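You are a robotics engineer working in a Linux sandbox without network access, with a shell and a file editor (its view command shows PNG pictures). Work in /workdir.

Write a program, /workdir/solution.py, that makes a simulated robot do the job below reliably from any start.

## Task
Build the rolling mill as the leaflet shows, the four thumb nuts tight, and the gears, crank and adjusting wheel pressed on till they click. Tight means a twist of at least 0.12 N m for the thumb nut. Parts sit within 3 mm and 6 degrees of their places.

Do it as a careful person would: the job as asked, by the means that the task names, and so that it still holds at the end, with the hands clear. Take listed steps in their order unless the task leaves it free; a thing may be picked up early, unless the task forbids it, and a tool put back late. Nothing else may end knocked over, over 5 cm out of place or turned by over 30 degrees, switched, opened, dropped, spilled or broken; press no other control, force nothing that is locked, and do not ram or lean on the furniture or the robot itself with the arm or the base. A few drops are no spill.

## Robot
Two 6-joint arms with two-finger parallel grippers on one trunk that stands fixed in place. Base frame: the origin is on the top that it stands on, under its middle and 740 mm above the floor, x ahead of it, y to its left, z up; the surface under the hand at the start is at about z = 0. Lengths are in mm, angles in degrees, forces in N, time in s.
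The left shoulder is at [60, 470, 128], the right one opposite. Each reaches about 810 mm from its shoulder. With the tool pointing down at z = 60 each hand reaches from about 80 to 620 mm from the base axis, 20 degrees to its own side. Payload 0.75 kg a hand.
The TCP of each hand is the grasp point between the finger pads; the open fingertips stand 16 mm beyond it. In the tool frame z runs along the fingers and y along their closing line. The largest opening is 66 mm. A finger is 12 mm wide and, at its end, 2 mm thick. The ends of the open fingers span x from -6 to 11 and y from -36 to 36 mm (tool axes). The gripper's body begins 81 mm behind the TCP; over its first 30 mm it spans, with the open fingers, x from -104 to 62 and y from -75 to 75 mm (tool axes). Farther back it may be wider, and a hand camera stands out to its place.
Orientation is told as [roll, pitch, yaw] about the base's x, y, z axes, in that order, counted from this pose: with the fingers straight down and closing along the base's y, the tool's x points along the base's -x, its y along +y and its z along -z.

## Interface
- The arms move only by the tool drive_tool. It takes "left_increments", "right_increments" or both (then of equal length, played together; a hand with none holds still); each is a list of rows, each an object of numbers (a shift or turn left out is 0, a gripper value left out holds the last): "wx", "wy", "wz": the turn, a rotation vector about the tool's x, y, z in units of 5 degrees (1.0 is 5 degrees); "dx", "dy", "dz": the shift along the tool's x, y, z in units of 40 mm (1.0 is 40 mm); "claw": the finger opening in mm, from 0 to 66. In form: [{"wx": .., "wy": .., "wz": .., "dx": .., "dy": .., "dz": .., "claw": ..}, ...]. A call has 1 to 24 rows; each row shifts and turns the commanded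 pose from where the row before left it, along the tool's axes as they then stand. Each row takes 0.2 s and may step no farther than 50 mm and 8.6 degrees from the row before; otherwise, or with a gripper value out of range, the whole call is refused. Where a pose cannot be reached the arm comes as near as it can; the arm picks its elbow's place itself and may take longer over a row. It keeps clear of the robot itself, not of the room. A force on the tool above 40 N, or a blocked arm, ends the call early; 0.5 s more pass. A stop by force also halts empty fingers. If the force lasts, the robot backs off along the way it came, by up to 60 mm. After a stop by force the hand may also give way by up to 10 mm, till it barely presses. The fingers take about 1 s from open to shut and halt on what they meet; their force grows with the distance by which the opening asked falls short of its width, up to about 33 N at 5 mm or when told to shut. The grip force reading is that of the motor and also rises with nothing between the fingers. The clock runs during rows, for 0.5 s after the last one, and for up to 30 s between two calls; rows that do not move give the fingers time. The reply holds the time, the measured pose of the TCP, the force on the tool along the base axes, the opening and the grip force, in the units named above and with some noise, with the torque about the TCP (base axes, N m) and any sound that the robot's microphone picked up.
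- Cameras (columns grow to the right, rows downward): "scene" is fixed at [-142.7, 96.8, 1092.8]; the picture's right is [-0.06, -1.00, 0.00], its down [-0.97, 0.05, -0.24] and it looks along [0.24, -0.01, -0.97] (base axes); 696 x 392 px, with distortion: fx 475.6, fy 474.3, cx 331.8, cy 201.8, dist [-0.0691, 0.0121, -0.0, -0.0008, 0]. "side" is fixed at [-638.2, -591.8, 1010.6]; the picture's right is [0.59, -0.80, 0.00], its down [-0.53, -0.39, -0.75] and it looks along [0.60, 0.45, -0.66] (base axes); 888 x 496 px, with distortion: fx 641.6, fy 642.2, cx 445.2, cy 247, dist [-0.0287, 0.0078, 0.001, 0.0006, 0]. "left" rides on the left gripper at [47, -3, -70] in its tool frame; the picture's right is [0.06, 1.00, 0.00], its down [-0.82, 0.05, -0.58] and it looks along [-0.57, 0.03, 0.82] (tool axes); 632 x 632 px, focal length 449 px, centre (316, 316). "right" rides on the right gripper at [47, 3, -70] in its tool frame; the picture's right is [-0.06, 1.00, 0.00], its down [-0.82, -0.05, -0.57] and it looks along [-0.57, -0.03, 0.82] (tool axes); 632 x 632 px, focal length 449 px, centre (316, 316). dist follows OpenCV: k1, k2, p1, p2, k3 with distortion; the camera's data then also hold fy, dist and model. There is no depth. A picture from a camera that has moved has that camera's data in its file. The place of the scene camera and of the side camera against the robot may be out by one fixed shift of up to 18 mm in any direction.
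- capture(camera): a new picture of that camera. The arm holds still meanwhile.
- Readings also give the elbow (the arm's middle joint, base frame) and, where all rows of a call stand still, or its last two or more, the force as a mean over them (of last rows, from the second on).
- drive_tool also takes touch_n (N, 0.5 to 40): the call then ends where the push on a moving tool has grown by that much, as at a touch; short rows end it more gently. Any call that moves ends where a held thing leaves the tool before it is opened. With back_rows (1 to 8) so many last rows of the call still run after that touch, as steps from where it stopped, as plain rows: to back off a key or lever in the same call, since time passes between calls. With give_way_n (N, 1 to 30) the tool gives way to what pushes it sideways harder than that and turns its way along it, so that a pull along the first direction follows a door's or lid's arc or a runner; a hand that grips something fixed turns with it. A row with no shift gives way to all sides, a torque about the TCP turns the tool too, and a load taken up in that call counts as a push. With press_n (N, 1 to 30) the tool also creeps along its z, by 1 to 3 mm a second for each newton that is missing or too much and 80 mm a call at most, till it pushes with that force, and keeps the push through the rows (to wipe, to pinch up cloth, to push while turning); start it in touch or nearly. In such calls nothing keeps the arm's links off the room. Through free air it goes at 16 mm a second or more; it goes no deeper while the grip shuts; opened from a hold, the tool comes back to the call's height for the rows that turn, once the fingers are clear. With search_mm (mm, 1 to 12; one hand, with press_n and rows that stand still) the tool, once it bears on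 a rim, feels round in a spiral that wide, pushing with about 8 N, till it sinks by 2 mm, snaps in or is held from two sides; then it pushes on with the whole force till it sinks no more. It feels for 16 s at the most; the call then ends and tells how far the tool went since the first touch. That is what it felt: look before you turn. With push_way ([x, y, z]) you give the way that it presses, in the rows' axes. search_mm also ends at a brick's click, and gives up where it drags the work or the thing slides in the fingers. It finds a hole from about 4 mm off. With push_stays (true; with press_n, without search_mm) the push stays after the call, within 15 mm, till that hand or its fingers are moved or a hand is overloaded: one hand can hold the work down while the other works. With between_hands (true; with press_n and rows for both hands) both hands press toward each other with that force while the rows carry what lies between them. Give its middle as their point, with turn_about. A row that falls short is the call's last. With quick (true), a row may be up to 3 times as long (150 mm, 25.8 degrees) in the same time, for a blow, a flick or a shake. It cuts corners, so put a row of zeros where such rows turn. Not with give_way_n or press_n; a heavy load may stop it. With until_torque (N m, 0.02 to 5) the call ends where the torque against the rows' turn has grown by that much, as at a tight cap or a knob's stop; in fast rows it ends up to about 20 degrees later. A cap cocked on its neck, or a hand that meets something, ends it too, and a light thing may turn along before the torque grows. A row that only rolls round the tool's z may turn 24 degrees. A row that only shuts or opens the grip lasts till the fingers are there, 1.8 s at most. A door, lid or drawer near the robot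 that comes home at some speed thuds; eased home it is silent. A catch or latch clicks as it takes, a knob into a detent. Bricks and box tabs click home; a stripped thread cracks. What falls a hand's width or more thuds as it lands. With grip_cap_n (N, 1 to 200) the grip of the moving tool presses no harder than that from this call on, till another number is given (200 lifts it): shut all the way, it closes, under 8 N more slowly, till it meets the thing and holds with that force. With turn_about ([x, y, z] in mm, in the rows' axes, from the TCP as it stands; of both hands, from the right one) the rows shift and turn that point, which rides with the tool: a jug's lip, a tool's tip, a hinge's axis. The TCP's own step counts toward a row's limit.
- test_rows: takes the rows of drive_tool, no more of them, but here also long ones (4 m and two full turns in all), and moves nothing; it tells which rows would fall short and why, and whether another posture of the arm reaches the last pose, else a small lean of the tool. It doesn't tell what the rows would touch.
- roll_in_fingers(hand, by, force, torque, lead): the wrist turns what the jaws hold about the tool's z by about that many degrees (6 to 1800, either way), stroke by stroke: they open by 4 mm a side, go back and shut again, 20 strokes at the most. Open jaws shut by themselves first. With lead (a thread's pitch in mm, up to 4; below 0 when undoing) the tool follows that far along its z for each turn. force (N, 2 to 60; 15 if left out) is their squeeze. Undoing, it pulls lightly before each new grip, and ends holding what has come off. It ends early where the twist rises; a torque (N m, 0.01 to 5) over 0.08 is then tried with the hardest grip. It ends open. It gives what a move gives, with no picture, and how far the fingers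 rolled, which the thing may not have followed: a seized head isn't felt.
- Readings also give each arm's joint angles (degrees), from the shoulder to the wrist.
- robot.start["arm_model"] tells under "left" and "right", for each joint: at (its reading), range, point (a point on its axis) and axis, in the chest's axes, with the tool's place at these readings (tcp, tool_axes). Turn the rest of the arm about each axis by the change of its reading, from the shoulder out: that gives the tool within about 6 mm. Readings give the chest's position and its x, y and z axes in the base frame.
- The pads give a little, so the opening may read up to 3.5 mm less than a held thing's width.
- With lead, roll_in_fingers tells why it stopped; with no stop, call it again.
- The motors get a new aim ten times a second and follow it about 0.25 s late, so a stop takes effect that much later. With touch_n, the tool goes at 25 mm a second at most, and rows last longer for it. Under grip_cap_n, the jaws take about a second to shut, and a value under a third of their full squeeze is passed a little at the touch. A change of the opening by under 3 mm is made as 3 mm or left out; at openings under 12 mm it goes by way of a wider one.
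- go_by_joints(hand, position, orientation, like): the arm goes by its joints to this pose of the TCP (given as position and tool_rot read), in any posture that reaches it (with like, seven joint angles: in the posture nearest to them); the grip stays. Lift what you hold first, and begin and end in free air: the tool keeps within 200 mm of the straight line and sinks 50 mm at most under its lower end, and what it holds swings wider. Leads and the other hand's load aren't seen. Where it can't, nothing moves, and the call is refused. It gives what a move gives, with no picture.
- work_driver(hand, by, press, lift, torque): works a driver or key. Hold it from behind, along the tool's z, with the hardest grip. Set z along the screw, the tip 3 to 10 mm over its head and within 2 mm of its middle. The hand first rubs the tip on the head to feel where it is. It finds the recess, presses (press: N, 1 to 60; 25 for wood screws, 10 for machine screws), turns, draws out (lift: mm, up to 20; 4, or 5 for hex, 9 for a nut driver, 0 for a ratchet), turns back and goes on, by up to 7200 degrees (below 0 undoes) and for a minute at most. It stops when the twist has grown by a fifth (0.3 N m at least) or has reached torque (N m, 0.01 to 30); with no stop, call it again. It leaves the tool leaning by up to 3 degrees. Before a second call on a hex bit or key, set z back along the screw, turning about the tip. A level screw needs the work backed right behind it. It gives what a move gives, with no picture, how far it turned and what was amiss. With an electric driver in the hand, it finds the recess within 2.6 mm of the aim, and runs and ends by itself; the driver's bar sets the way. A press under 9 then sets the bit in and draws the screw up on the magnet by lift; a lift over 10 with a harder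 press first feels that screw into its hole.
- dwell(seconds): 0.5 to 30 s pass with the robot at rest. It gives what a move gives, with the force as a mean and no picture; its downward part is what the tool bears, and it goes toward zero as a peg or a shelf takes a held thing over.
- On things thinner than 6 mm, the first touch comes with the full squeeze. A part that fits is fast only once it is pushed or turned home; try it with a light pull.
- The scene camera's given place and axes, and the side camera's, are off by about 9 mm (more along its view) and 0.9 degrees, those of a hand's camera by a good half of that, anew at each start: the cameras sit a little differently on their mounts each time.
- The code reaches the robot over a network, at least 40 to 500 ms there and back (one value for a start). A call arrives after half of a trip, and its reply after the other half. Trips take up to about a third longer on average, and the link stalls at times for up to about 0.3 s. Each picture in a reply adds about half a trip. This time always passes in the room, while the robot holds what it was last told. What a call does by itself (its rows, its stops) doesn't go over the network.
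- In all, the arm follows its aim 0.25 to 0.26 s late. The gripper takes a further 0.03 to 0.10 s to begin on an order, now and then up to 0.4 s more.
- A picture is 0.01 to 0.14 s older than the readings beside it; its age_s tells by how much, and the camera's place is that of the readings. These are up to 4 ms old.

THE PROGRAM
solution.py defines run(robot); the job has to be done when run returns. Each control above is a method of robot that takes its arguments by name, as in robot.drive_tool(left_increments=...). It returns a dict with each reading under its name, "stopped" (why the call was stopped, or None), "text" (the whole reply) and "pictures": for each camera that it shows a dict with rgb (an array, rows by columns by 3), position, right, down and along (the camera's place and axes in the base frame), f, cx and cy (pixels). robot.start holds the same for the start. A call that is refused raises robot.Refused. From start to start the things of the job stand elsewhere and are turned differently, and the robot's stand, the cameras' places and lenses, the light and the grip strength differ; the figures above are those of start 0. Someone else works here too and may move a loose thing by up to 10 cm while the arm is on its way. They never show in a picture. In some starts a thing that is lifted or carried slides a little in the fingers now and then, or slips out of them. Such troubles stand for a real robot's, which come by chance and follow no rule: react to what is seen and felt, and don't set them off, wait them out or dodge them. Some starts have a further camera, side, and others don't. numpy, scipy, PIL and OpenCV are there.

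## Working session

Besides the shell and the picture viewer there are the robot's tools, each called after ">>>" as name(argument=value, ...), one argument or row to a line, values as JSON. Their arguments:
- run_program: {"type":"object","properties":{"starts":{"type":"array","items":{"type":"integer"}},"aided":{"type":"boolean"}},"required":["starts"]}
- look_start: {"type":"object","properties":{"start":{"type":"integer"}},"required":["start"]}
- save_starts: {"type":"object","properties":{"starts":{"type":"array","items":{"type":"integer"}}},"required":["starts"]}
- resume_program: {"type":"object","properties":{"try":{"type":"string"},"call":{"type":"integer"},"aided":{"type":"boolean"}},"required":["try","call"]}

Start 0 reads:
t: 0.0
left_position: [395.5, 471.2, 262.7]
left_tool_rot: [0.0, 1.1, 0.0]
left_wrist_force: [0.2, -0.3, 0.2]
left_wrist_torque: [-0.04, 0.0, -0.02]
left_grip_width: 65.9
left_gripper_force: 0.1
left_joint angles: [-0.2, -3.5, 0.0, 87.5, 0.0, 97.2, -0.2]
left_elbow: [101.0, 469.9, 430.9]
right_position: [323.2, -313.3, 270.0]
right_tool_rot: [-0.6, 0.9, 0.3]
right_wrist_force: [-0.2, 0.5, 0.7]
right_wrist_torque: [-0.01, 0.04, 0.0]
right_grip_width: 65.9
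right_gripper_force: 0.1
right_joint angles: [30.7, -8.9, 0.0, 92.0, 0.0, 98.0, 30.4]
right_elbow: [70.9, -463.8, 434.1]
chest position: [0.1, -0.1, 127.9]
chest axes: [[1.0, 0.0, 0.0], [0.0, 1.0, 0.0], [0.0, 0.0, 1.0]]
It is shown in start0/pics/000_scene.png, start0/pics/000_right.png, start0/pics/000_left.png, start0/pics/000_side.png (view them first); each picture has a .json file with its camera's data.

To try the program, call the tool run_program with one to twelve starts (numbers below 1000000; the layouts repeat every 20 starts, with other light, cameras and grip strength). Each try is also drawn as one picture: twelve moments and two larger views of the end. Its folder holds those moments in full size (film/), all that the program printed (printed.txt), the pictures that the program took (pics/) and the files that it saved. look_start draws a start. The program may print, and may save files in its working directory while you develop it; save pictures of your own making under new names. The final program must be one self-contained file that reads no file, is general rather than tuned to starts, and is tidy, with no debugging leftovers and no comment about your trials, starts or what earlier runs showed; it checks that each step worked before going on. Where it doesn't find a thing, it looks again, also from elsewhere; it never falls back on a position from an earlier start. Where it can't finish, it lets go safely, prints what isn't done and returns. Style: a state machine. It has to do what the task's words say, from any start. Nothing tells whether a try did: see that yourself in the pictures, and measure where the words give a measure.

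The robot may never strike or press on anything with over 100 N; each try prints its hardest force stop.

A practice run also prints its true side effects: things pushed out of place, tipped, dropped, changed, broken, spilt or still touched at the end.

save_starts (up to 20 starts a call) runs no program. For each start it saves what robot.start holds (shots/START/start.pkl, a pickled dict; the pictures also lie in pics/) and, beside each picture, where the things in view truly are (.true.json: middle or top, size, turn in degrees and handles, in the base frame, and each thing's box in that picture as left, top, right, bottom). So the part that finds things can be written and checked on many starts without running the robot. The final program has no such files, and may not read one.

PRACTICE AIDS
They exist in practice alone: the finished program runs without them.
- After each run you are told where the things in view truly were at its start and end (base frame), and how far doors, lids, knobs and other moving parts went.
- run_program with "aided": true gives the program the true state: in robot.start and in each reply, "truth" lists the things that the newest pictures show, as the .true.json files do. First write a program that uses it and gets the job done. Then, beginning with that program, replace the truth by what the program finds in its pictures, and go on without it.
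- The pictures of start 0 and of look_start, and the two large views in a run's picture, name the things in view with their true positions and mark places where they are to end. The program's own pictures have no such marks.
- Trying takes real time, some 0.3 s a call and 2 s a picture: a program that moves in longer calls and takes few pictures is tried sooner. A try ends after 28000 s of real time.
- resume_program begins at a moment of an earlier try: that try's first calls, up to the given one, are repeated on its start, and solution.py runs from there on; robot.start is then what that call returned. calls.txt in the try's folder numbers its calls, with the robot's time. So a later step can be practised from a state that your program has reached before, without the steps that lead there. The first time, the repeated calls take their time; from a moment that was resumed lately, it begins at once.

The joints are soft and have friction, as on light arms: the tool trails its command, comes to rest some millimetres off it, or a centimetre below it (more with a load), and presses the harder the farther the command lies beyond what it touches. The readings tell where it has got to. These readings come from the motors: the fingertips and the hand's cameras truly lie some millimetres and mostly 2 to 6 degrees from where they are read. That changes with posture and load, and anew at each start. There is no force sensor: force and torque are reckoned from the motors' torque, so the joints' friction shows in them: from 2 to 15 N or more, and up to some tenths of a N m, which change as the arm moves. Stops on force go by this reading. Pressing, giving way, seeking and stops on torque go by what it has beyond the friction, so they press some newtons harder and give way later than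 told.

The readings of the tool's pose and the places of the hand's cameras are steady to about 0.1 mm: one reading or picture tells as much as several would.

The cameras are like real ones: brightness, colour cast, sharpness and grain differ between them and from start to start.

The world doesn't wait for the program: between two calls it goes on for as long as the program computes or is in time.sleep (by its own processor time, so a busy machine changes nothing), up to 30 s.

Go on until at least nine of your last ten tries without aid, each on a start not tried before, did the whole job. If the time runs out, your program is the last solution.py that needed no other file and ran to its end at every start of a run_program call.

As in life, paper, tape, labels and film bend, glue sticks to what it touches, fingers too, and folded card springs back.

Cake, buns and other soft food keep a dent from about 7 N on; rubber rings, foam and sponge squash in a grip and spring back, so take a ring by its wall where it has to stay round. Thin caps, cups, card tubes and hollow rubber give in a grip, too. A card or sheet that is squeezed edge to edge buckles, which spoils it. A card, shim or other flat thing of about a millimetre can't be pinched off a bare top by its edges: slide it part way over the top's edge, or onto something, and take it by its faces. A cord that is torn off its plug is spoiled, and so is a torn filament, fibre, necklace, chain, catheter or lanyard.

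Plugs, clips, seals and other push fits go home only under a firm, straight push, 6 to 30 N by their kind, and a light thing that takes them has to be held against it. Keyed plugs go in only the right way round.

```bash
cd /workdir; ls -laR . | head -50; nproc; free -g; python3 -c "import cv2, scipy, numpy; print(cv2.__version__, scipy.__version__, numpy.__version__)"; pip list 2>/dev/null
```

```text
.:
total 16
drwxr-xr-x  4 agent agent 4096 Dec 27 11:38 .
drwxr-xr-x 22 root  root  4096 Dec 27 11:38 ..
drwxr-xr-x  2 agent agent 4096 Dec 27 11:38 pics
drwxr-xr-x  3 agent agent 4096 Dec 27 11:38 start0

./pics:
total 8
drwxr-xr-x 2 agent agent 4096 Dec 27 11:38 .
drwxr-xr-x 4 agent agent 4096 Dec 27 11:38 ..

./start0:
total 12
drwxr-xr-x 3 agent agent 4096 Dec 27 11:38 .
drwxr-xr-x 4 agent agent 4096 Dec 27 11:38 ..
drwxr-xr-x 2 agent agent 4096 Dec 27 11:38 pics

./start0/pics:
total 1900
drwxr-xr-x 2 agent agent   4096 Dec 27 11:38 .
drwxr-xr-x 3 agent agent   4096 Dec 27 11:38 ..
-rw-r--r-- 1 agent agent    195 Jan  1  1970 000_left.json
-rw-r--r-- 1 agent agent 385829 Jan  1  1970 000_left.png
-rw-r--r-- 1 agent agent    198 Jan  1  1970 000_right.json
-rw-r--r-- 1 agent agent 406145 Jan  1  1970 000_right.png
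-rw-r--r-- 1 agent agent    273 Jan  1  1970 000_scene.json
-rw-r--r-- 1 agent agent 421054 Jan  1  1970 000_scene.png
-rw-r--r-- 1 agent agent    273 Jan  1  1970 000_side.json
-rw-r--r-- 1 agent agent 700361 Jan  1  1970 000_side.png
2
               total        used        free      shared  buff/cache   available
Mem:               3           0           3           0           0           3
Swap:              0           0           0
4.12.0 1.16.1 2.3.5
```

View /workdir/start0/pics/000_scene.png

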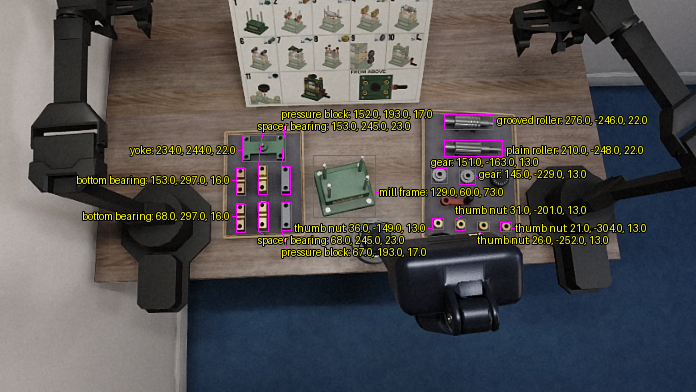

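View /workdir/start0/pics/000_right.png

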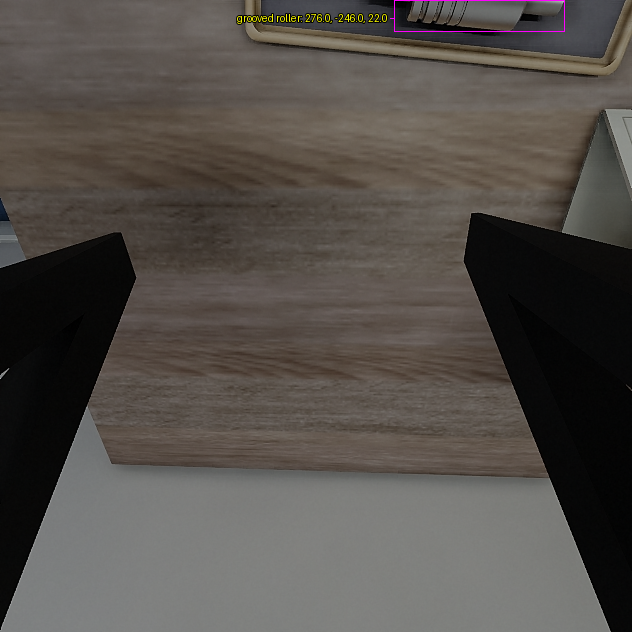

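View /workdir/start0/pics/000_left.png

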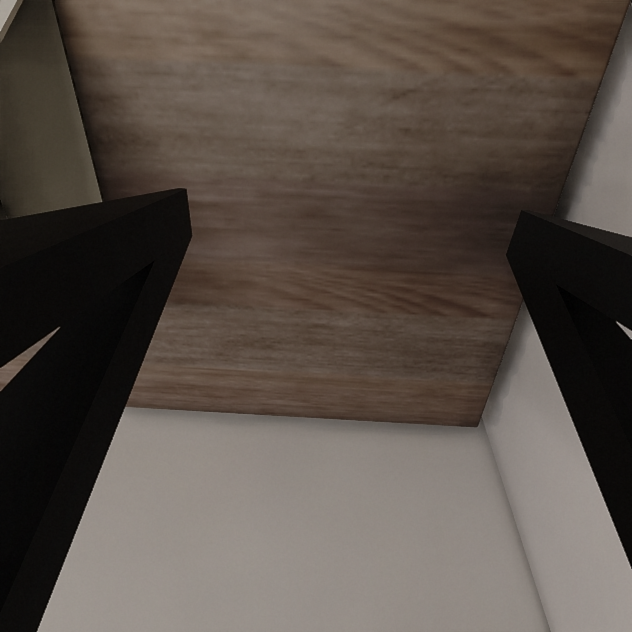

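View /workdir/start0/pics/000_side.png

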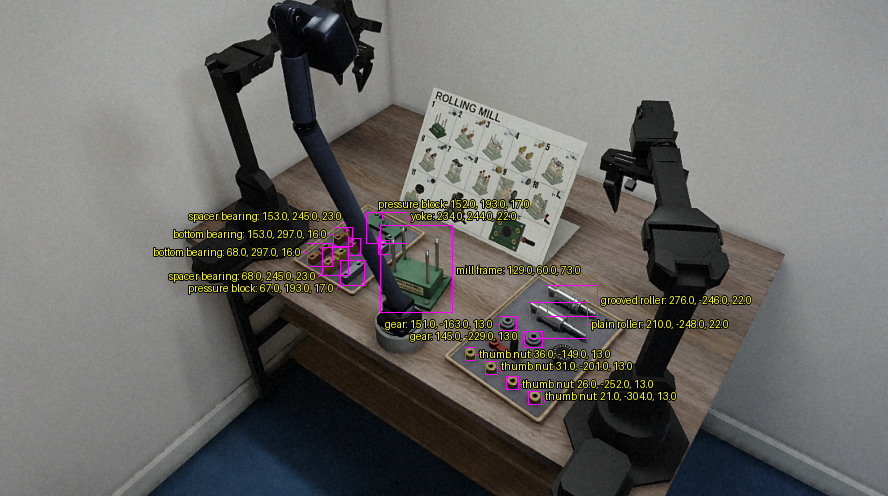

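>>> save_starts(
  starts=[0,1,2,3,4,5,6,7,8,9,10,11,12,13,14,15,16,17,18,19],
)

```text
shots/0: start.pkl, pics/000_scene.true.json, pics/000_right.true.json, pics/000_left.true.json, pics/000_side.true.json
shots/1: start.pkl, pics/000_scene.true.json, pics/000_right.true.json, pics/000_left.true.json, pics/000_side.true.json
shots/2: start.pkl, pics/000_scene.true.json, pics/000_right.true.json, pics/000_left.true.json, pics/000_side.true.json
shots/3: start.pkl, pics/000_scene.true.json, pics/000_right.true.json, pics/000_left.true.json, pics/000_side.true.json
shots/4: start.pkl, pics/000_scene.true.json, pics/000_right.true.json, pics/000_left.true.json, pics/000_side.true.json
shots/5: start.pkl, pics/000_scene.true.json, pics/000_right.true.json, pics/000_left.true.json, pics/000_side.true.json
shots/6: start.pkl, pics/000_scene.true.json, pics/000_right.true.json, pics/000_left.true.json, pics/000_side.true.json
shots/7: start.pkl, pics/000_scene.true.json, pics/000_right.true.json, pics/000_left.true.json, pics/000_side.true.json
shots/8: start.pkl, pics/000_scene.true.json, pics/000_right.true.json, pics/000_left.true.json, pics/000_side.true.json
shots/9: start.pkl, pics/000_scene.true.json, pics/000_right.true.json, pics/000_left.true.json, pics/000_side.true.json
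shots/10: start.pkl, pics/000_scene.true.json, pics/000_right.true.json, pics/000_left.true.json, pics/000_side.true.json
shots/11: start.pkl, pics/000_scene.true.json, pics/000_right.true.json, pics/000_left.true.json, pics/000_side.true.json
shots/12: start.pkl, pics/000_scene.true.json, pics/000_right.true.json, pics/000_left.true.json, pics/000_side.true.json
shots/13: start.pkl, pics/000_scene.true.json, pics/000_right.true.json, pics/000_left.true.json, pics/000_side.true.json
shots/14: start.pkl, pics/000_scene.true.json, pics/000_right.true.json, pics/000_left.true.json, pics/000_side.true.json
shots/15: start.pkl, pics/000_scene.true.json, pics/000_right.true.json, pics/000_left.true.json, pics/000_side.true.json
shots/16: start.pkl, pics/000_scene.true.json, pics/000_right.true.json, pics/000_left.true.json, pics/000_side.true.json
shots/17: start.pkl, pics/000_scene.true.json, pics/000_right.true.json, pics/000_left.true.json, pics/000_side.true.json
shots/18: start.pkl, pics/000_scene.true.json, pics/000_right.true.json, pics/000_left.true.json, pics/000_side.true.json
shots/19: start.pkl, pics/000_scene.true.json, pics/000_right.true.json, pics/000_left.true.json, pics/000_side.true.json
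```

```bash
cd /workdir; cat start0/pics/*.json; ls -R shots | head -40
```

```text
{"position": [348.8, 468.2, 333.9], "right": [-0.0595, 0.9982, 0.0004], "down": [0.8278, 0.0491, 0.5589], "along": [0.5579, 0.0336, -0.8293], "f": 449.3, "cx": 316.0, "cy": 316.0, "age_s": 0.102}{"position": [276.5, -310.3, 340.5], "right": [0.0554, 0.9984, -0.0113], "down": [0.8265, -0.0395, 0.5615], "along": [0.5602, -0.0404, -0.8273], "f": 449.3, "cx": 316.0, "cy": 316.0, "age_s": 0.098}{"position": [-142.7, 96.8, 1092.8], "right": [-0.0555, -0.9985, 0.0], "down": [-0.9692, 0.0538, -0.2405], "along": [0.2401, -0.0133, -0.9706], "f": 475.6, "cx": 331.8, "cy": 201.8, "fy": 474.3, "dist": [-0.0691, 0.0121, -0.0, -0.0008, 0], "model": "radial", "age_s": 0.11}{"position": [-638.2, -591.8, 1010.6], "right": [0.5947, -0.804, 0.0], "down": [-0.5295, -0.3917, -0.7525], "along": [0.605, 0.4475, -0.6586], "f": 641.6, "cx": 445.2, "cy": 247.0, "fy": 642.2, "dist": [-0.0287, 0.0078, 0.001, 0.0006, 0], "model": "radial", "age_s": 0.099}shots:
0
1
10
11
12
13
14
15
16
17
18
19
2
3
4
5
6
7
8
9

shots/0:
pics
start.pkl

shots/0/pics:
000_left.json
000_left.png
000_left.true.json
000_right.json
000_right.png
000_right.true.json
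000_scene.json
000_scene.png
000_scene.true.json
000_side.json
000_side.png
000_side.true.json
```

```bash
cd /workdir; python3 -c "
import json,pickle
for c in ['scene','side']:
  d=json.load(open(f'shots/0/pics/000_{c}.true.json'))
  print(type(d))
  for x in (d if isinstance(d,list) else d.items()): print(x)
s=pickle.load(open('shots/0/start.pkl','rb'))
for k,v in s.items():
  if k!='pictures': print(k,':',v)
"
```

```text
<class 'dict'>
('time_s', 0.0)
('things', [{'name': 'mill frame', 'centre': [129.0, 60.0, 73.0], 'size': [124.0, 110.0, 145.0], 'yaw': -80.0, 'tilt': 0, 'foot_top_z': [0.0, 145.0], 'box': [313, 155, 375, 217]}, {'name': 'bottom bearing', 'centre': [68.0, 297.0, 16.0], 'size': [18.0, 60.0, 20.0], 'yaw': -90.0, 'tilt': 0, 'foot_top_z': [6.0, 26.0], 'box': [236, 204, 245, 232]}, {'name': 'bottom bearing', 'centre': [153.0, 297.0, 16.0], 'size': [18.0, 60.0, 20.0], 'yaw': -90.0, 'tilt': 0, 'foot_top_z': [6.0, 26.0], 'box': [236, 168, 245, 195]}, {'name': 'spacer bearing', 'centre': [68.0, 245.0, 23.0], 'size': [18.0, 60.0, 33.0], 'yaw': -90.0, 'tilt': 0, 'foot_top_z': [6.0, 39.0], 'box': [258, 202, 268, 231]}, {'name': 'spacer bearing', 'centre': [153.0, 245.0, 23.0], 'size': [18.0, 60.0, 33.0], 'yaw': -90.0, 'tilt': 0, 'foot_top_z': [6.0, 39.0], 'box': [258, 165, 267, 194]}, {'name': 'pressure block', 'centre': [67.0, 193.0, 17.0], 'size': [18.0, 60.0, 21.0], 'yaw': -90.0, 'tilt': 0, 'foot_top_z': [6.0, 27.0], 'box': [281, 202, 291, 230]}, {'name': 'pressure block', 'centre': [152.0, 193.0, 17.0], 'size': [18.0, 60.0, 21.0], 'yaw': -90.0, 'tilt': 0, 'foot_top_z': [6.0, 27.0], 'box': [281, 166, 290, 194]}, {'name': 'plain roller', 'centre': [210.0, -248.0, 22.0], 'size': [32.0, 32.0, 134.0], 'yaw': -5.0, 'tilt': 90, 'foot_top_z': [5.0, 39.0], 'box': [444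, 140, 502, 156]}, {'name': 'grooved roller', 'centre': [276.0, -246.0, 22.0], 'size': [32.0, 32.0, 117.0], 'yaw': -5.0, 'tilt': 90, 'foot_top_z': [5.0, 39.0], 'box': [444, 114, 493, 129]}, {'name': 'yoke', 'centre': [234.0, 244.0, 22.0], 'size': [98.0, 60.0, 32.0], 'yaw': -90.0, 'tilt': 0, 'foot_top_z': [6.0, 38.0], 'box': [242, 135, 285, 161]}, {'name': 'thumb nut', 'centre': [36.0, -149.0, 13.0], 'size': [21.0, 21.0, 14.0], 'yaw': -95.0, 'tilt': 0, 'foot_top_z': [6.0, 20.0], 'box': [432, 218, 443, 229]}, {'name': 'thumb nut', 'centre': [31.0, -201.0, 13.0], 'size': [21.0, 21.0, 14.0], 'yaw': -95.0, 'tilt': 0, 'foot_top_z': [6.0, 20.0], 'box': [455, 219, 465, 230]}, {'name': 'thumb nut', 'centre': [26.0, -252.0, 13.0], 'size': [21.0, 21.0, 14.0], 'yaw': -95.0, 'tilt': 0, 'foot_top_z': [6.0, 20.0], 'box': [477, 221, 489, 231]}, {'name': 'thumb nut', 'centre': [21.0, -304.0, 13.0], 'size': [21.0, 21.0, 14.0], 'yaw': -95.0, 'tilt': 0, 'foot_top_z': [6.0, 20.0], 'box': [500, 222, 511, 231]}, {'name': 'gear', 'centre': [151.0, -163.0, 13.0], 'size': [32.0, 32.0, 14.0], 'yaw': -95.0, 'tilt': 0, 'foot_top_z': [6.0, 20.0], 'box': [431, 168, 447, 183]}, {'name': 'gear', 'centre': [145.0, -229.0, 13.0], 'size': [32.0, 32.0, 14.0], 'yaw': -95.0, 'tilt': 0, 'foot_top_z': [6.0, 20.0], 'box': [459, 169, 475, 184]}])
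<class 'dict'>
('time_s', 0.0)
('things', [{'name': 'mill frame', 'centre': [129.0, 60.0, 73.0], 'size': [124.0, 110.0, 145.0], 'yaw': -80.0, 'tilt': 0, 'foot_top_z': [0.0, 145.0], 'box': [380, 225, 452, 312]}, {'name': 'bottom bearing', 'centre': [68.0, 297.0, 16.0], 'size': [18.0, 60.0, 20.0], 'yaw': -90.0, 'tilt': 0, 'foot_top_z': [6.0, 26.0], 'box': [307, 243, 332, 266]}, {'name': 'bottom bearing', 'centre': [153.0, 297.0, 16.0], 'size': [18.0, 60.0, 20.0], 'yaw': -90.0, 'tilt': 0, 'foot_top_z': [6.0, 26.0], 'box': [333, 227, 352, 246]}, {'name': 'spacer bearing', 'centre': [68.0, 245.0, 23.0], 'size': [18.0, 60.0, 33.0], 'yaw': -90.0, 'tilt': 0, 'foot_top_z': [6.0, 39.0], 'box': [322, 247, 348, 275]}, {'name': 'spacer bearing', 'centre': [153.0, 245.0, 23.0], 'size': [18.0, 60.0, 33.0], 'yaw': -90.0, 'tilt': 0, 'foot_top_z': [6.0, 39.0], 'box': [348, 238, 360, 255]}, {'name': 'pressure block', 'centre': [67.0, 193.0, 17.0], 'size': [18.0, 60.0, 21.0], 'yaw': -90.0, 'tilt': 0, 'foot_top_z': [6.0, 27.0], 'box': [340, 260, 364, 285]}, {'name': 'pressure block', 'centre': [152.0, 193.0, 17.0], 'size': [18.0, 60.0, 21.0], 'yaw': -90.0, 'tilt': 0, 'foot_top_z': [6.0, 27.0], 'box': [378, 240, 389, 254]}, {'name': 'plain roller', 'centre': [210.0, -248.0, 22.0], 'size': [32.0, 32.0, 134.0], 'yaw': -5.0, 'tilt': 90, 'foot_top_z': [5.0, 39.0], 'box': [529, 302, 587, 338]}, {'name': 'grooved roller', 'centre': [276.0, -246.0, 22.0], 'size': [32.0, 32.0, 117.0], 'yaw': -5.0, 'tilt': 90, 'foot_top_z': [5.0, 39.0], 'box': [547, 285, 597, 316]}, {'name': 'yoke', 'centre': [234.0, 244.0, 22.0], 'size': [98.0, 60.0, 32.0], 'yaw': -90.0, 'tilt': 0, 'foot_top_z': [6.0, 38.0], 'box': [366, 212, 407, 243]}, {'name': 'thumb nut', 'centre': [36.0, -149.0, 13.0], 'size': [21.0, 21.0, 14.0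], 'yaw': -95.0, 'tilt': 0, 'foot_top_z': [6.0, 20.0], 'box': [465, 347, 475, 360]}, {'name': 'thumb nut', 'centre': [31.0, -201.0, 13.0], 'size': [21.0, 21.0, 14.0], 'yaw': -95.0, 'tilt': 0, 'foot_top_z': [6.0, 20.0], 'box': [485, 361, 497, 374]}, {'name': 'thumb nut', 'centre': [26.0, -252.0, 13.0], 'size': [21.0, 21.0, 14.0], 'yaw': -95.0, 'tilt': 0, 'foot_top_z': [6.0, 20.0], 'box': [506, 376, 518, 389]}, {'name': 'thumb nut', 'centre': [21.0, -304.0, 13.0], 'size': [21.0, 21.0, 14.0], 'yaw': -95.0, 'tilt': 0, 'foot_top_z': [6.0, 20.0], 'box': [528, 391, 541, 404]}, {'name': 'gear', 'centre': [151.0, -163.0, 13.0], 'size': [32.0, 32.0, 14.0], 'yaw': -95.0, 'tilt': 0, 'foot_top_z': [6.0, 20.0], 'box': [499, 316, 516, 330]}, {'name': 'gear', 'centre': [145.0, -229.0, 13.0], 'size': [32.0, 32.0, 14.0], 'yaw': -95.0, 'tilt': 0, 'foot_top_z': [6.0, 20.0], 'box': [524, 331, 542, 347]}])
stopped : None
text : t: 0.0
left_position: [395.5, 471.2, 262.7]
left_tool_rot: [0.0, 1.1, 0.0]
left_wrist_force: [0.2, -0.3, 0.2]
left_wrist_torque: [-0.04, 0.0, -0.02]
left_grip_width: 65.9
left_gripper_force: 0.1
left_joint angles: [-0.2, -3.5, 0.0, 87.5, 0.0, 97.2, -0.2]
left_elbow: [101.0, 469.9, 430.9]
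right_position: [323.2, -313.3, 270.0]
right_tool_rot: [-0.6, 0.9, 0.3]
right_wrist_force: [-0.2, 0.5, 0.7]
right_wrist_torque: [-0.01, 0.04, 0.0]
right_grip_width: 65.9
right_gripper_force: 0.1
right_joint angles: [30.7, -8.9, 0.0, 92.0, 0.0, 98.0, 30.4]
right_elbow: [70.9, -463.8, 434.1]
chest position: [0.1, -0.1, 127.9]
chest axes: [[1.0, 0.0, 0.0], [0.0, 1.0, 0.0], [0.0, 0.0, 1.0]]
t : 0.0
left_position : [395.5, 471.2, 262.7]
left_tool_rot : [0.0, 1.1, 0.0]
left_wrist_force : [0.2, -0.3, 0.2]
left_wrist_torque : [-0.04, 0.0, -0.02]
left_grip_width : 65.9
left_gripper_force : 0.1
left_joint angles : [-0.2, -3.5, 0.0, 87.5, 0.0, 97.2, -0.2]
left_elbow : [101.0, 469.9, 430.9]
right_position : [323.2, -313.3, 270.0]
right_tool_rot : [-0.6, 0.9, 0.3]
right_wrist_force : [-0.2, 0.5, 0.7]
right_wrist_torque : [-0.01, 0.04, 0.0]
right_grip_width : 65.9
right_gripper_force : 0.1
right_joint angles : [30.7, -8.9, 0.0, 92.0, 0.0, 98.0, 30.4]
right_elbow : [70.9, -463.8, 434.1]
chest position : [0.1, -0.1, 127.9]
chest axes : [[1.0, 0.0, 0.0], [0.0, 1.0, 0.0], [0.0, 0.0, 1.0]]
arm_model : {'left': {'at': [-0.23, -3.49, 0.0, 87.47, 0.02, 97.16, -0.25], 'range': [[-175.0, 175.0], [-104.0, 70.0], [0.0, 0.0], [2.0, 178.0], [-175.0, 175.0], [-105.0, 126.0], [-175.0, 175.0]], 'point': [[60.0, 470.0, -48.0], [60.0, 470.0, 0.0], [60.0, 470.0, 0.0], [101.2, 470.2, 303.1], [300.1, 471.0, 324.1], [399.5, 471.4, 334.6], [397.5, 471.3, 229.8]], 'axis': [[0.0, 0.0, -1.0], [-0.004, 1.0, 0.0], [0.0, 0.0, 0.0], [-0.004, 1.0, 0.0], [-0.9945, -0.004, -0.1049], [-0.0039, 1.0, -0.0003], [0.0199, 0.0004, 0.9998]], 'slides': [False, False, False, False, False, False, False], 'tcp': [395.6, 471.3, 134.9], 'tool_axes': [[-0.9998, -0.0004, 0.0191], [-0.0004, 1.0, -0.0004], [-0.0191, -0.0004, -0.9998]]},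 'right': {'at': [30.75, -8.91, 0.0, 92.04, 0.01, 98.01, 30.41], 'range': [[-175.0, 175.0], [-104.0, 70.0], [0.0, 0.0], [2.0, 178.0], [-175.0, 175.0], [-105.0, 126.0], [-175.0, 175.0]], 'point': [[60.0, -470.0, -48.0], [60.0, -470.0, 0.0], [60.0, -470.0, 0.0], [70.6, -463.7, 305.6], [241.3, -362.2, 329.6], [326.6, -311.4, 341.6], [324.8, -312.5, 236.8]], 'axis': [[0.0, 0.0, 1.0], [-0.5113, 0.8594, 0.0], [0.0, 0.0, 0.0], [-0.5113, 0.8594, 0.0], [0.8532, 0.5076, 0.1197], [-0.5113, 0.8594, 0.0001], [-0.0171, -0.01, -0.9998]], 'slides': [False, False, False, False, False, False, False], 'tcp': [323.2, -313.4, 141.8], 'tool_axes': [[-0.9999, -0.005, 0.0163], [-0.0052, 0.9999, -0.01], [-0.0163, -0.01, -0.9998]]}}
```

```bash
cd /workdir; python3 -c "
import cv2,numpy as np
ims=[cv2.imread(f'shots/{i}/pics/000_scene.png') for i in range(20)]
print([i.shape for i in ims])
for k in range(0,20,6):
  sub=[cv2.resize(i,(696,392)) for i in ims[k:k+6]]
  while len(sub)<6: sub.append(sub[0]*0)
  cv2.imwrite(f'pics/m{k}.png',np.vstack([np.hstack(sub[j:j+2]) for j in (0,2,4)]))
im=cv2.imread('shots/0/pics/000_side.png')
cv2.imwrite('pics/leaf.png',cv2.resize(im[70:280,390:600],None,fx=5,fy=5,interpolation=cv2.INTER_CUBIC))
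"
```

```text
[(392, 696, 3), (392, 696, 3), (392, 696, 3), (392, 696, 3), (392, 696, 3), (392, 696, 3), (392, 696, 3), (392, 696, 3), (392, 696, 3), (392, 696, 3), (392, 696, 3), (392, 696, 3), (392, 696, 3), (392, 696, 3), (392, 696, 3), (392, 696, 3), (392, 696, 3), (392, 696, 3), (392, 696, 3), (392, 696, 3)]
```

View /workdir/pics/m0.png

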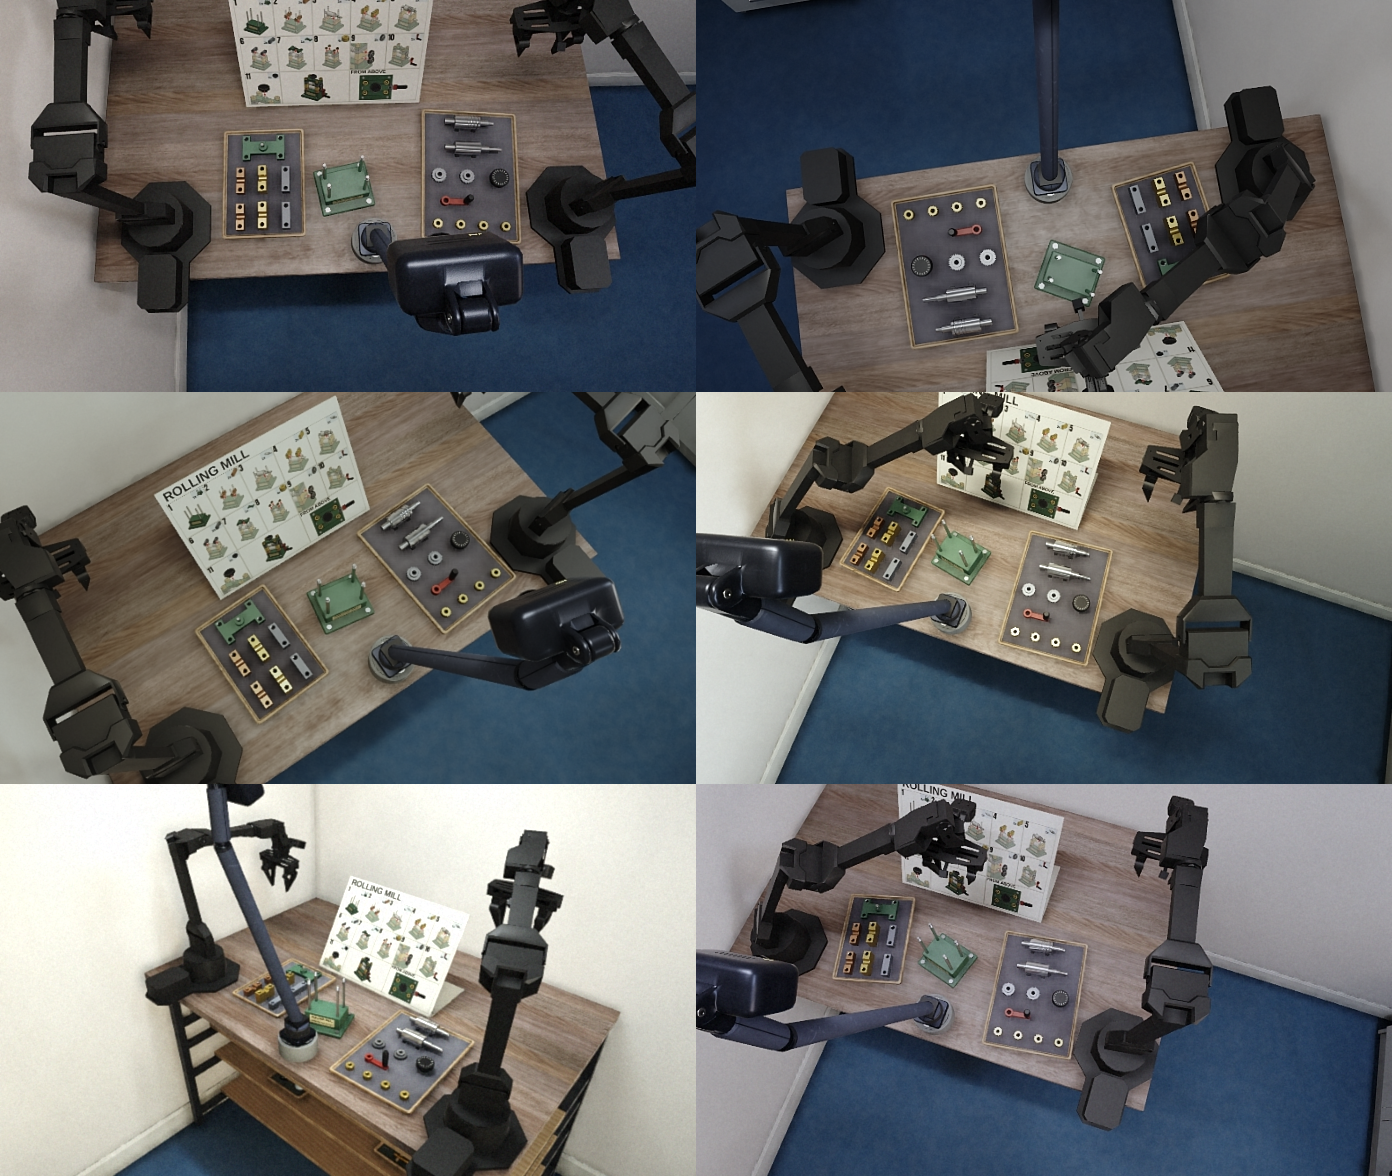

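View /workdir/pics/leaf.png

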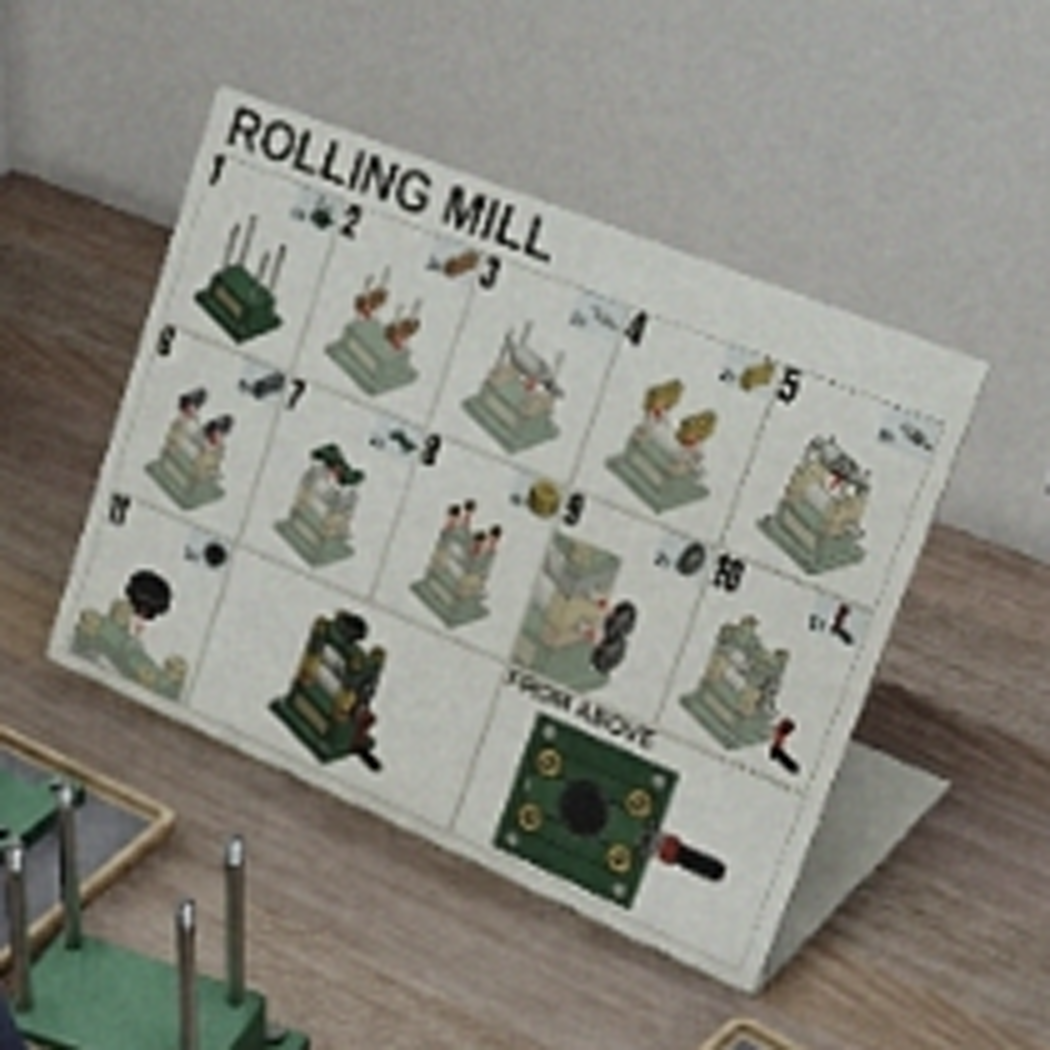

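```bash
cd /workdir; python3 -c "
import json,pickle
for i in range(20):
  T={}
  for c in ['scene','side','left','right']:
    d=json.load(open(f'shots/{i}/pics/000_{c}.true.json'))
    for x in d['things']: T[(x['name'],tuple(x['centre']))]=x
  s=pickle.load(open(f'shots/{i}/start.pkl','rb'))
  print(i,len(T),s['pictures']['scene']['position'],s['left_position'],s['right_position'], s['left_tool_rot'], s['right_tool_rot'],s['chest position'])
  short={'mill frame':'F','bottom bearing':'bb','spacer bearing':'sb','pressure block':'pb','plain roller':'pr','grooved roller':'gr','yoke':'Y','thumb nut':'n','gear':'g'}
  print('    ',' '.join('%s(%d,%d;%d)'%(short.get(x['name'],x['name']),x['centre'][0],x['centre'][1],x['yaw']) for x in T.values()))
"
```

```text
0 16 [-142.7   96.8 1092.8] [395.5, 471.2, 262.7] [323.2, -313.3, 270.0] [0.0, 1.1, 0.0] [-0.6, 0.9, 0.3] [0.1, -0.1, 127.9]
     F(129,60;-80) bb(68,297;-90) bb(153,297;-90) sb(68,245;-90) sb(153,245;-90) pb(67,193;-90) pb(152,193;-90) pr(210,-248;-5) gr(276,-246;-5) Y(234,244;-90) n(36,-149;-95) n(31,-201;-95) n(26,-252;-95) n(21,-304;-95) g(151,-163;-95) g(145,-229;-95)
1 16 [ 154.1  -55.1 1058.4] [287.7, 7.0, 225.6] [393.9, -339.3, 228.6] [1.2, 0.7, -0.4] [-0.4, 1.1, 0.3] [-0.1, -0.1, 127.9]
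     F(203,16;-117) bb(55,284;-82) bb(139,296;-82) sb(62,232;-82) sb(146,244;-82) pb(70,181;-82) pb(154,193;-82) pr(213,-228;1) gr(278,-218;1) Y(227,256;-82) n(29,-148;-89) n(30,-200;-89) n(31,-252;-89) n(32,-304;-89) g(145,-150;-89) g(146,-216;-89)
2 16 [-116.5  227.9 1112.9] [395.4, 468.9, 266.1] [332.8, -411.6, 273.8] [0.1, 1.2, 0.1] [-0.4, 0.8, 0.1] [-0.2, -0.1, 127.8]
     F(174,17;-99) bb(90,275;-87) bb(175,280;-87) sb(93,223;-87) sb(178,228;-87) pb(96,171;-87) pb(181,176;-87) pr(210,-237;4) gr(274,-224;4) Y(259,232;-87) n(21,-168;-86) n(25,-220;-86) n(29,-271;-86) n(33,-323;-86) g(137,-163;-86) g(142,-229;-86)
3 16 [-164.5 -274.3  994.6] [287.6, 5.2, 226.2] [277.5, -389.2, 344.7] [1.1, 0.6, -0.4] [-0.3, 0.9, 0.1] [0.1, 0.0, 127.9]
     F(154,36;-103) bb(73,296;-96) bb(158,287;-96) sb(67,244;-96) sb(152,235;-96) pb(62,193;-96) pb(146,183;-96) pr(196,-239;4) gr(261,-226;4) Y(232,226;-96) n(9,-168;-86) n(12,-219;-86) n(15,-271;-86) n(19,-323;-86) g(125,-164;-86) g(129,-230;-86)
4 16 [-695.7 -734.8  859.9] [394.8, 469.7, 202.0] [304.3, -377.3, 351.1] [0.1, 1.1, -0.1] [-0.4, 1.0, 0.0] [0.0, -0.1, 128.1]
     F(131,22;-70) bb(91,281;-88) bb(176,284;-88) sb(93,229;-88) sb(178,232;-88) pb(95,177;-88) pb(180,180;-88) pr(215,-223;3) gr(280,-211;3) Y(259,236;-88) n(28,-148;-87) n(31,-200;-87) n(33,-252;-87) n(36,-304;-87) g(144,-147;-87) g(148,-213;-87)
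5 16 [-140.9 -298.3 1038. ] [287.2, 13.3, 225.4] [418.0, -418.0, 253.5] [1.2, 0.6, -0.5] [-0.2, 1.1, 0.1] [0.2, -0.0, 128.0]
     F(154,26;-107) bb(61,273;-76) bb(143,294;-76) sb(73,223;-76) sb(156,243;-76) pb(86,172;-76) pb(168,193;-76) pr(203,-227;8) gr(266,-210;8) Y(235,263;-76) n(10,-169;-82) n(17,-221;-82) n(24,-272;-82) n(31,-324;-82) g(126,-158;-82) g(135,-223;-82)
6 16 [-133.   103.1 1094.8] [396.0, 471.8, 264.9] [306.1, -323.8, 272.3] [0.0, 1.1, 0.0] [-0.5, 0.8, 0.2] [0.2, 0.0, 128.0]
     F(169,-2;-61) bb(70,294;-103) bb(153,275;-103) sb(58,243;-103) sb(141,224;-103) pb(47,192;-103) pb(130,174;-103) pr(216,-251;-3) gr(282,-246;-3) Y(220,207;-103) n(38,-158;-93) n(35,-210;-93) n(33,-262;-93) n(30,-314;-93) g(154,-169;-93) g(150,-235;-93)
7 16 [-273.7 -522.4  905.2] [287.8, -0.8, 225.6] [371.6, -431.8, 307.7] [1.1, 0.6, -0.4] [-0.2, 1.1, 0.1] [0.0, -0.1, 128.0]
     F(158,34;-65) bb(79,282;-80) bb(163,297;-80) sb(88,231;-80) sb(172,246;-80) pb(98,179;-80) pb(181,195;-80) pr(191,-242;2) gr(256,-231;2) Y(252,260;-80) n(5,-166;-88) n(7,-218;-88) n(9,-270;-88) n(11,-322;-88) g(122,-165;-88) g(124,-231;-88)
8 16 [-198.5    2.7 1098.1] [396.4, 469.0, 296.9] [295.3, -370.6, 301.7] [0.1, 1.1, 0.1] [-0.5, 0.9, 0.0] [-0.1, -0.1, 127.9]
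     F(173,8;-94) bb(84,275;-80) bb(168,291;-80) sb(94,224;-80) sb(177,240;-80) pb(103,173;-80) pb(187,189;-80) pr(216,-234;3) gr(280,-222;3) Y(257,254;-80) n(29,-160;-87) n(31,-212;-87) n(34,-264;-87) n(37,-316;-87) g(145,-158;-87) g(148,-224;-87)
9 16 [-224.4   33.5 1085.4] [394.9, 468.4, 221.8] [415.7, -360.1, 228.7] [0.1, 1.1, 0.0] [-0.4, 0.9, 0.1] [0.2, 0.2, 127.9]
     F(188,47;-114) bb(59,295;-90) bb(144,296;-90) sb(59,243;-90) sb(144,244;-90) pb(59,191;-90) pb(144,192;-90) pr(204,-255;-9) gr(270,-256;-9) Y(225,244;-90) n(36,-145;-99) n(28,-196;-99) n(20,-247;-99) n(12,-299;-99) g(150,-166;-99) g(140,-232;-99)
10 16 [-132.5  111.8 1131.1] [394.3, 472.0, 201.9] [289.4, -418.6, 341.4] [0.0, 1.1, 0.0] [-0.3, 1.0, 0.0] [0.1, -0.1, 128.0]
     F(153,26;-76) bb(67,290;-90) bb(152,290;-90) sb(67,238;-90) sb(152,238;-90) pb(67,186;-90) pb(152,186;-90) pr(197,-262;-3) gr(262,-257;-3) Y(233,238;-90) n(19,-168;-93) n(16,-220;-93) n(13,-272;-93) n(10,-324;-93) g(135,-179;-93) g(131,-245;-93)
11 16 [-290.4 -543.7  821.1] [396.3, 468.7, 304.9] [304.8, -328.3, 312.2] [0.1, 1.1, 0.0] [-0.6, 0.9, 0.2] [-0.1, 0.0, 127.9]
     F(158,21;-69) bb(69,273;-77) bb(152,293;-77) sb(81,223;-77) sb(164,242;-77) pb(93,172;-77) pb(176,192;-77) pr(190,-248;3) gr(255,-235;3) Y(243,261;-77) n(3,-175;-87) n(6,-227;-87) n(9,-279;-87) n(12,-331;-87) g(119,-172;-87) g(123,-238;-87)
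12 16 [-189.5 -609.6  856.3] [395.0, 469.4, 221.8] [414.3, -396.8, 228.5] [0.1, 1.1, -0.2] [-0.3, 1.1, 0.2] [-0.1, 0.0, 128.0]
     F(172,46;-116) bb(67,297;-85) bb(152,304;-85) sb(72,245;-85) sb(156,252;-85) pb(76,193;-85) pb(161,200;-85) pr(186,-246;0) gr(251,-238;0) Y(237,259;-85) n(4,-162;-90) n(3,-214;-90) n(3,-266;-90) n(2,-318;-90) g(120,-166;-90) g(119,-232;-90)
13 16 [ -55.3 -513.   830.1] [287.3, -0.9, 225.6] [292.7, -299.2, 306.1] [1.3, 0.6, -0.5] [-0.6, 0.9, 0.2] [-0.1, -0.1, 127.9]
     F(202,14;-62) bb(76,276;-84) bb(161,285;-84) sb(82,225;-84) sb(166,233;-84) pb(87,173;-84) pb(171,181;-84) pr(198,-233;1) gr(263,-224;1) Y(247,241;-84) n(14,-152;-89) n(15,-204;-89) n(15,-256;-89) n(16,-308;-89) g(130,-155;-89) g(131,-221;-89)
14 16 [-272.6 -594.4  782.2] [395.6, 471.7, 251.2] [320.9, -368.2, 258.8] [0.0, 1.1, 0.0] [-0.3, 1.0, 0.1] [-0.0, 0.0, 128.0]
     F(189,14;-68) bb(61,280;-76) bb(143,300;-76) sb(73,229;-76) sb(156,250;-76) pb(86,179;-76) pb(168,199;-76) pr(210,-232;-2) gr(276,-226;-2) Y(234,269;-76) n(30,-143;-92) n(29,-195;-92) n(27,-247;-92) n(25,-299;-92) g(146,-151;-92) g(144,-217;-92)
15 16 [-362.2 -552.4  797.5] [396.1, 471.6, 290.9] [359.2, -379.6, 297.4] [0.0, 1.1, 0.0] [-0.4, 1.1, 0.1] [0.0, -0.1, 128.0]
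     F(134,11;-88) bb(58,293;-87) bb(143,297;-87) sb(61,241;-87) sb(146,245;-87) pb(63,189;-87) pb(148,193;-87) pr(192,-231;6) gr(255,-217;6) Y(226,249;-87) n(1,-166;-84) n(6,-218;-84) n(12,-270;-84) n(17,-322;-84) g(117,-159;-84) g(124,-225;-84)
16 16 [-252.5   11.4 1116. ] [396.1, 468.2, 281.6] [316.1, -459.1, 289.5] [0.1, 1.1, -0.1] [-0.1, 1.0, 0.0] [-0.0, 0.1, 127.9]
     F(180,-2;-64) bb(74,279;-91) bb(159,278;-91) sb(73,227;-91) sb(158,226;-91) pb(73,175;-91) pb(158,174;-91) pr(212,-231;2) gr(277,-221;2) Y(239,225;-91) n(27,-154;-88) n(28,-206;-88) n(30,-258;-88) n(31,-310;-88) g(143,-154;-88) g(145,-220;-88)
17 16 [-132.9 -544.4  862. ] [394.3, 471.5, 201.7] [300.2, -341.6, 347.6] [-0.1, 1.2, 0.0] [-0.5, 0.9, 0.0] [0.0, 0.2, 128.2]
     F(141,29;-95) bb(98,302;-94) bb(182,296;-94) sb(94,250;-94) sb(179,244;-94) pb(90,198;-94) pb(175,192;-94) pr(206,-224;3) gr(270,-211;3) Y(259,239;-94) n(19,-151;-87) n(22,-203;-87) n(25,-255;-87) n(28,-307;-87) g(135,-149;-87) g(138,-214;-87)
18 16 [-206.5 -555.3  829.4] [395.8, 471.9, 294.5] [312.9, -277.8, 302.4] [0.0, 1.2, 0.0] [-0.7, 0.9, 0.1] [-0.0, -0.1, 128.2]
     F(202,39;-115) bb(60,303;-94) bb(145,297;-94) sb(57,251;-94) sb(141,245;-94) pb(53,199;-94) pb(138,193;-94) pr(197,-234;3) gr(261,-222;3) Y(222,240;-94) n(10,-160;-87) n(12,-212;-87) n(15,-264;-87) n(18,-316;-87) g(126,-158;-87) g(129,-224;-87)
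19 16 [-241.    15.1 1033. ] [287.7, -0.9, 225.9] [340.1, -441.7, 252.6] [1.1, 0.6, -0.5] [-0.2, 0.9, 0.0] [0.2, -0.1, 128.0]
     F(187,10;-79) bb(56,285;-78) bb(139,303;-78) sb(67,234;-78) sb(150,252;-78) pb(78,184;-78) pb(161,201;-78) pr(207,-243;2) gr(271,-232;2) Y(229,269;-78) n(21,-165;-88) n(23,-217;-88) n(25,-269;-88) n(26,-321;-88) g(138,-166;-88) g(140,-232;-88)
```

>>> look_start(
  start=3,
)

```text
t: 0.0
left_position: [287.6, 5.2, 226.2]
left_tool_rot: [1.1, 0.6, -0.4]
left_wrist_force: [0.4, -1.7, 0.9]
left_wrist_torque: [0.04, 0.01, -0.03]
left_grip_width: 66.0
left_gripper_force: 0.0
left_joint angles: [63.9, 41.7, 0.0, 26.0, 0.1, 113.5, 63.4]
left_elbow: [167.0, 250.9, 312.0]
right_position: [277.5, -389.2, 344.7]
right_tool_rot: [-0.3, 0.9, 0.1]
right_wrist_force: [0.2, 0.0, 0.5]
right_wrist_torque: [0.03, -0.01, 0.01]
right_grip_width: 66.0
right_gripper_force: 0.0
right_joint angles: [20.3, -19.2, 0.0, 87.0, 0.0, 113.2, 20.2]
right_elbow: [20.1, -485.0, 431.0]
chest position: [0.1, 0.0, 127.9]
chest axes: [[1.0, 0.0004, 0.0], [-0.0004, 1.0, 0.0], [0.0, 0.0, 1.0]]
pictures: runs/002_start3/pics/000_scene.png, runs/002_start3/pics/000_right.png, runs/002_start3/pics/000_left.png, runs/002_start3/pics/000_side.png
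```

```bash
mkdir -p /workdir/dev; cd /workdir; cat > dev/lib0.py <<'EOF'
import numpy as np, pickle, time
from scipy.spatial.transform import Rotation as Rot
R0=np.diag([-1.,1,-1])
def rpy2R(r): return Rot.from_euler('xyz',r,degrees=True).as_matrix()@R0
def R2rpy(R): return Rot.from_matrix(R@R0).as_euler('xyz',degrees=True)
def pose(r,h): return np.array(r[h+'_position'],float),rpy2R(r[h+'_tool_rot'])
def rows_between(p0,Ra,p1,Rb,step=45.,turn=8.,claw=None):
    rv=Rot.from_matrix(Ra.T@Rb).as_rotvec()
    n=max(1,int(np.ceil(max(np.linalg.norm(p1-p0)/step,np.degrees(np.linalg.norm(rv))/turn))))
    rows=[];R=Ra
    for i in range(n):
        d=R.T@(p1-p0)/n/40; w=np.degrees(rv)/n/5
        row=dict(dx=d[0],dy=d[1],dz=d[2],wx=w[0],wy=w[1],wz=w[2])
        if claw is not None: row['claw']=claw
        rows.append({k:float(v) for k,v in row.items()})
        R=R@Rot.from_rotvec(rv/n).as_matrix()
    return rows
EOF
cat dev/lib0.py > solution.py; cat >> solution.py <<'EOF'
def run(robot):
    st={'r':robot.start}
    cmd={h:pose(robot.start,h) for h in('left','right')}
    def mv(h,p,rpy,**k):
        p=np.array(p,float);R=rpy2R(rpy)
        rows=rows_between(*cmd[h],p,R)
        for i in range(0,len(rows),24):
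            r=robot.drive_tool(**{h+'_increments':rows[i:i+24]},**k)
        cmd[h]=(p,R); st['r']=r
        print(h,p,rpy,'->',r[h+'_position'],r[h+'_tool_rot'],r[h+'_joint angles'],r['stopped'],list(r['pictures']), r['t'])
        return r
    def cap(c):
        r=robot.capture(camera=c); return r
    r=mv('right',[260,-200,300],[0,0,0]); print(r['text']); print(r.keys()); print(r.get('truth'))
    r=mv('right',[260,-200,300],[0,0,0])
    r=mv('right',[260,-200,300],[0,0,0])
    r=cap('right'); print(r['text']); print(r.keys())
    mv('right',[220,-120,290],[0,-20,30]); cap('right')
    mv('right',[250,-40,230],[0,-20,10]); cap('right')
    mv('right',[270,-60,140],[0,-20,0]); cap('right')
    mv('right',[290,-60,200],[0,-20,0]); cap('right')
    mv('right',[240,-200,260],[0,0,0]); 
    mv('right',[200,-240,120],[0,10,0]); cap('right')
    mv('right',[100,-240,120],[0,10,0]); cap('right')
    mv('right',[260,-300,260],[0,0,0]); 
    mv('left',[230,300,260],[0,0,0]); 
    mv('left',[250,200,230],[0,-20,0]); cap('left')
    mv('left',[290,200,200],[0,-20,0]); cap('left')
    mv('left',[270,200,130],[0,-20,0]); cap('left')
    mv('left',[270,200,220],[0,-20,0]);
    mv('left',[290,80,220],[0,-20,0]); cap('left')
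    mv('left',[270,80,200],[0,-10,0]); cap('left')
    mv('left',[200,240,220],[0,10,0]); cap('left')
    mv('left',[140,240,120],[0,10,0]); cap('left')
EOF
```

```text
(no output)
```

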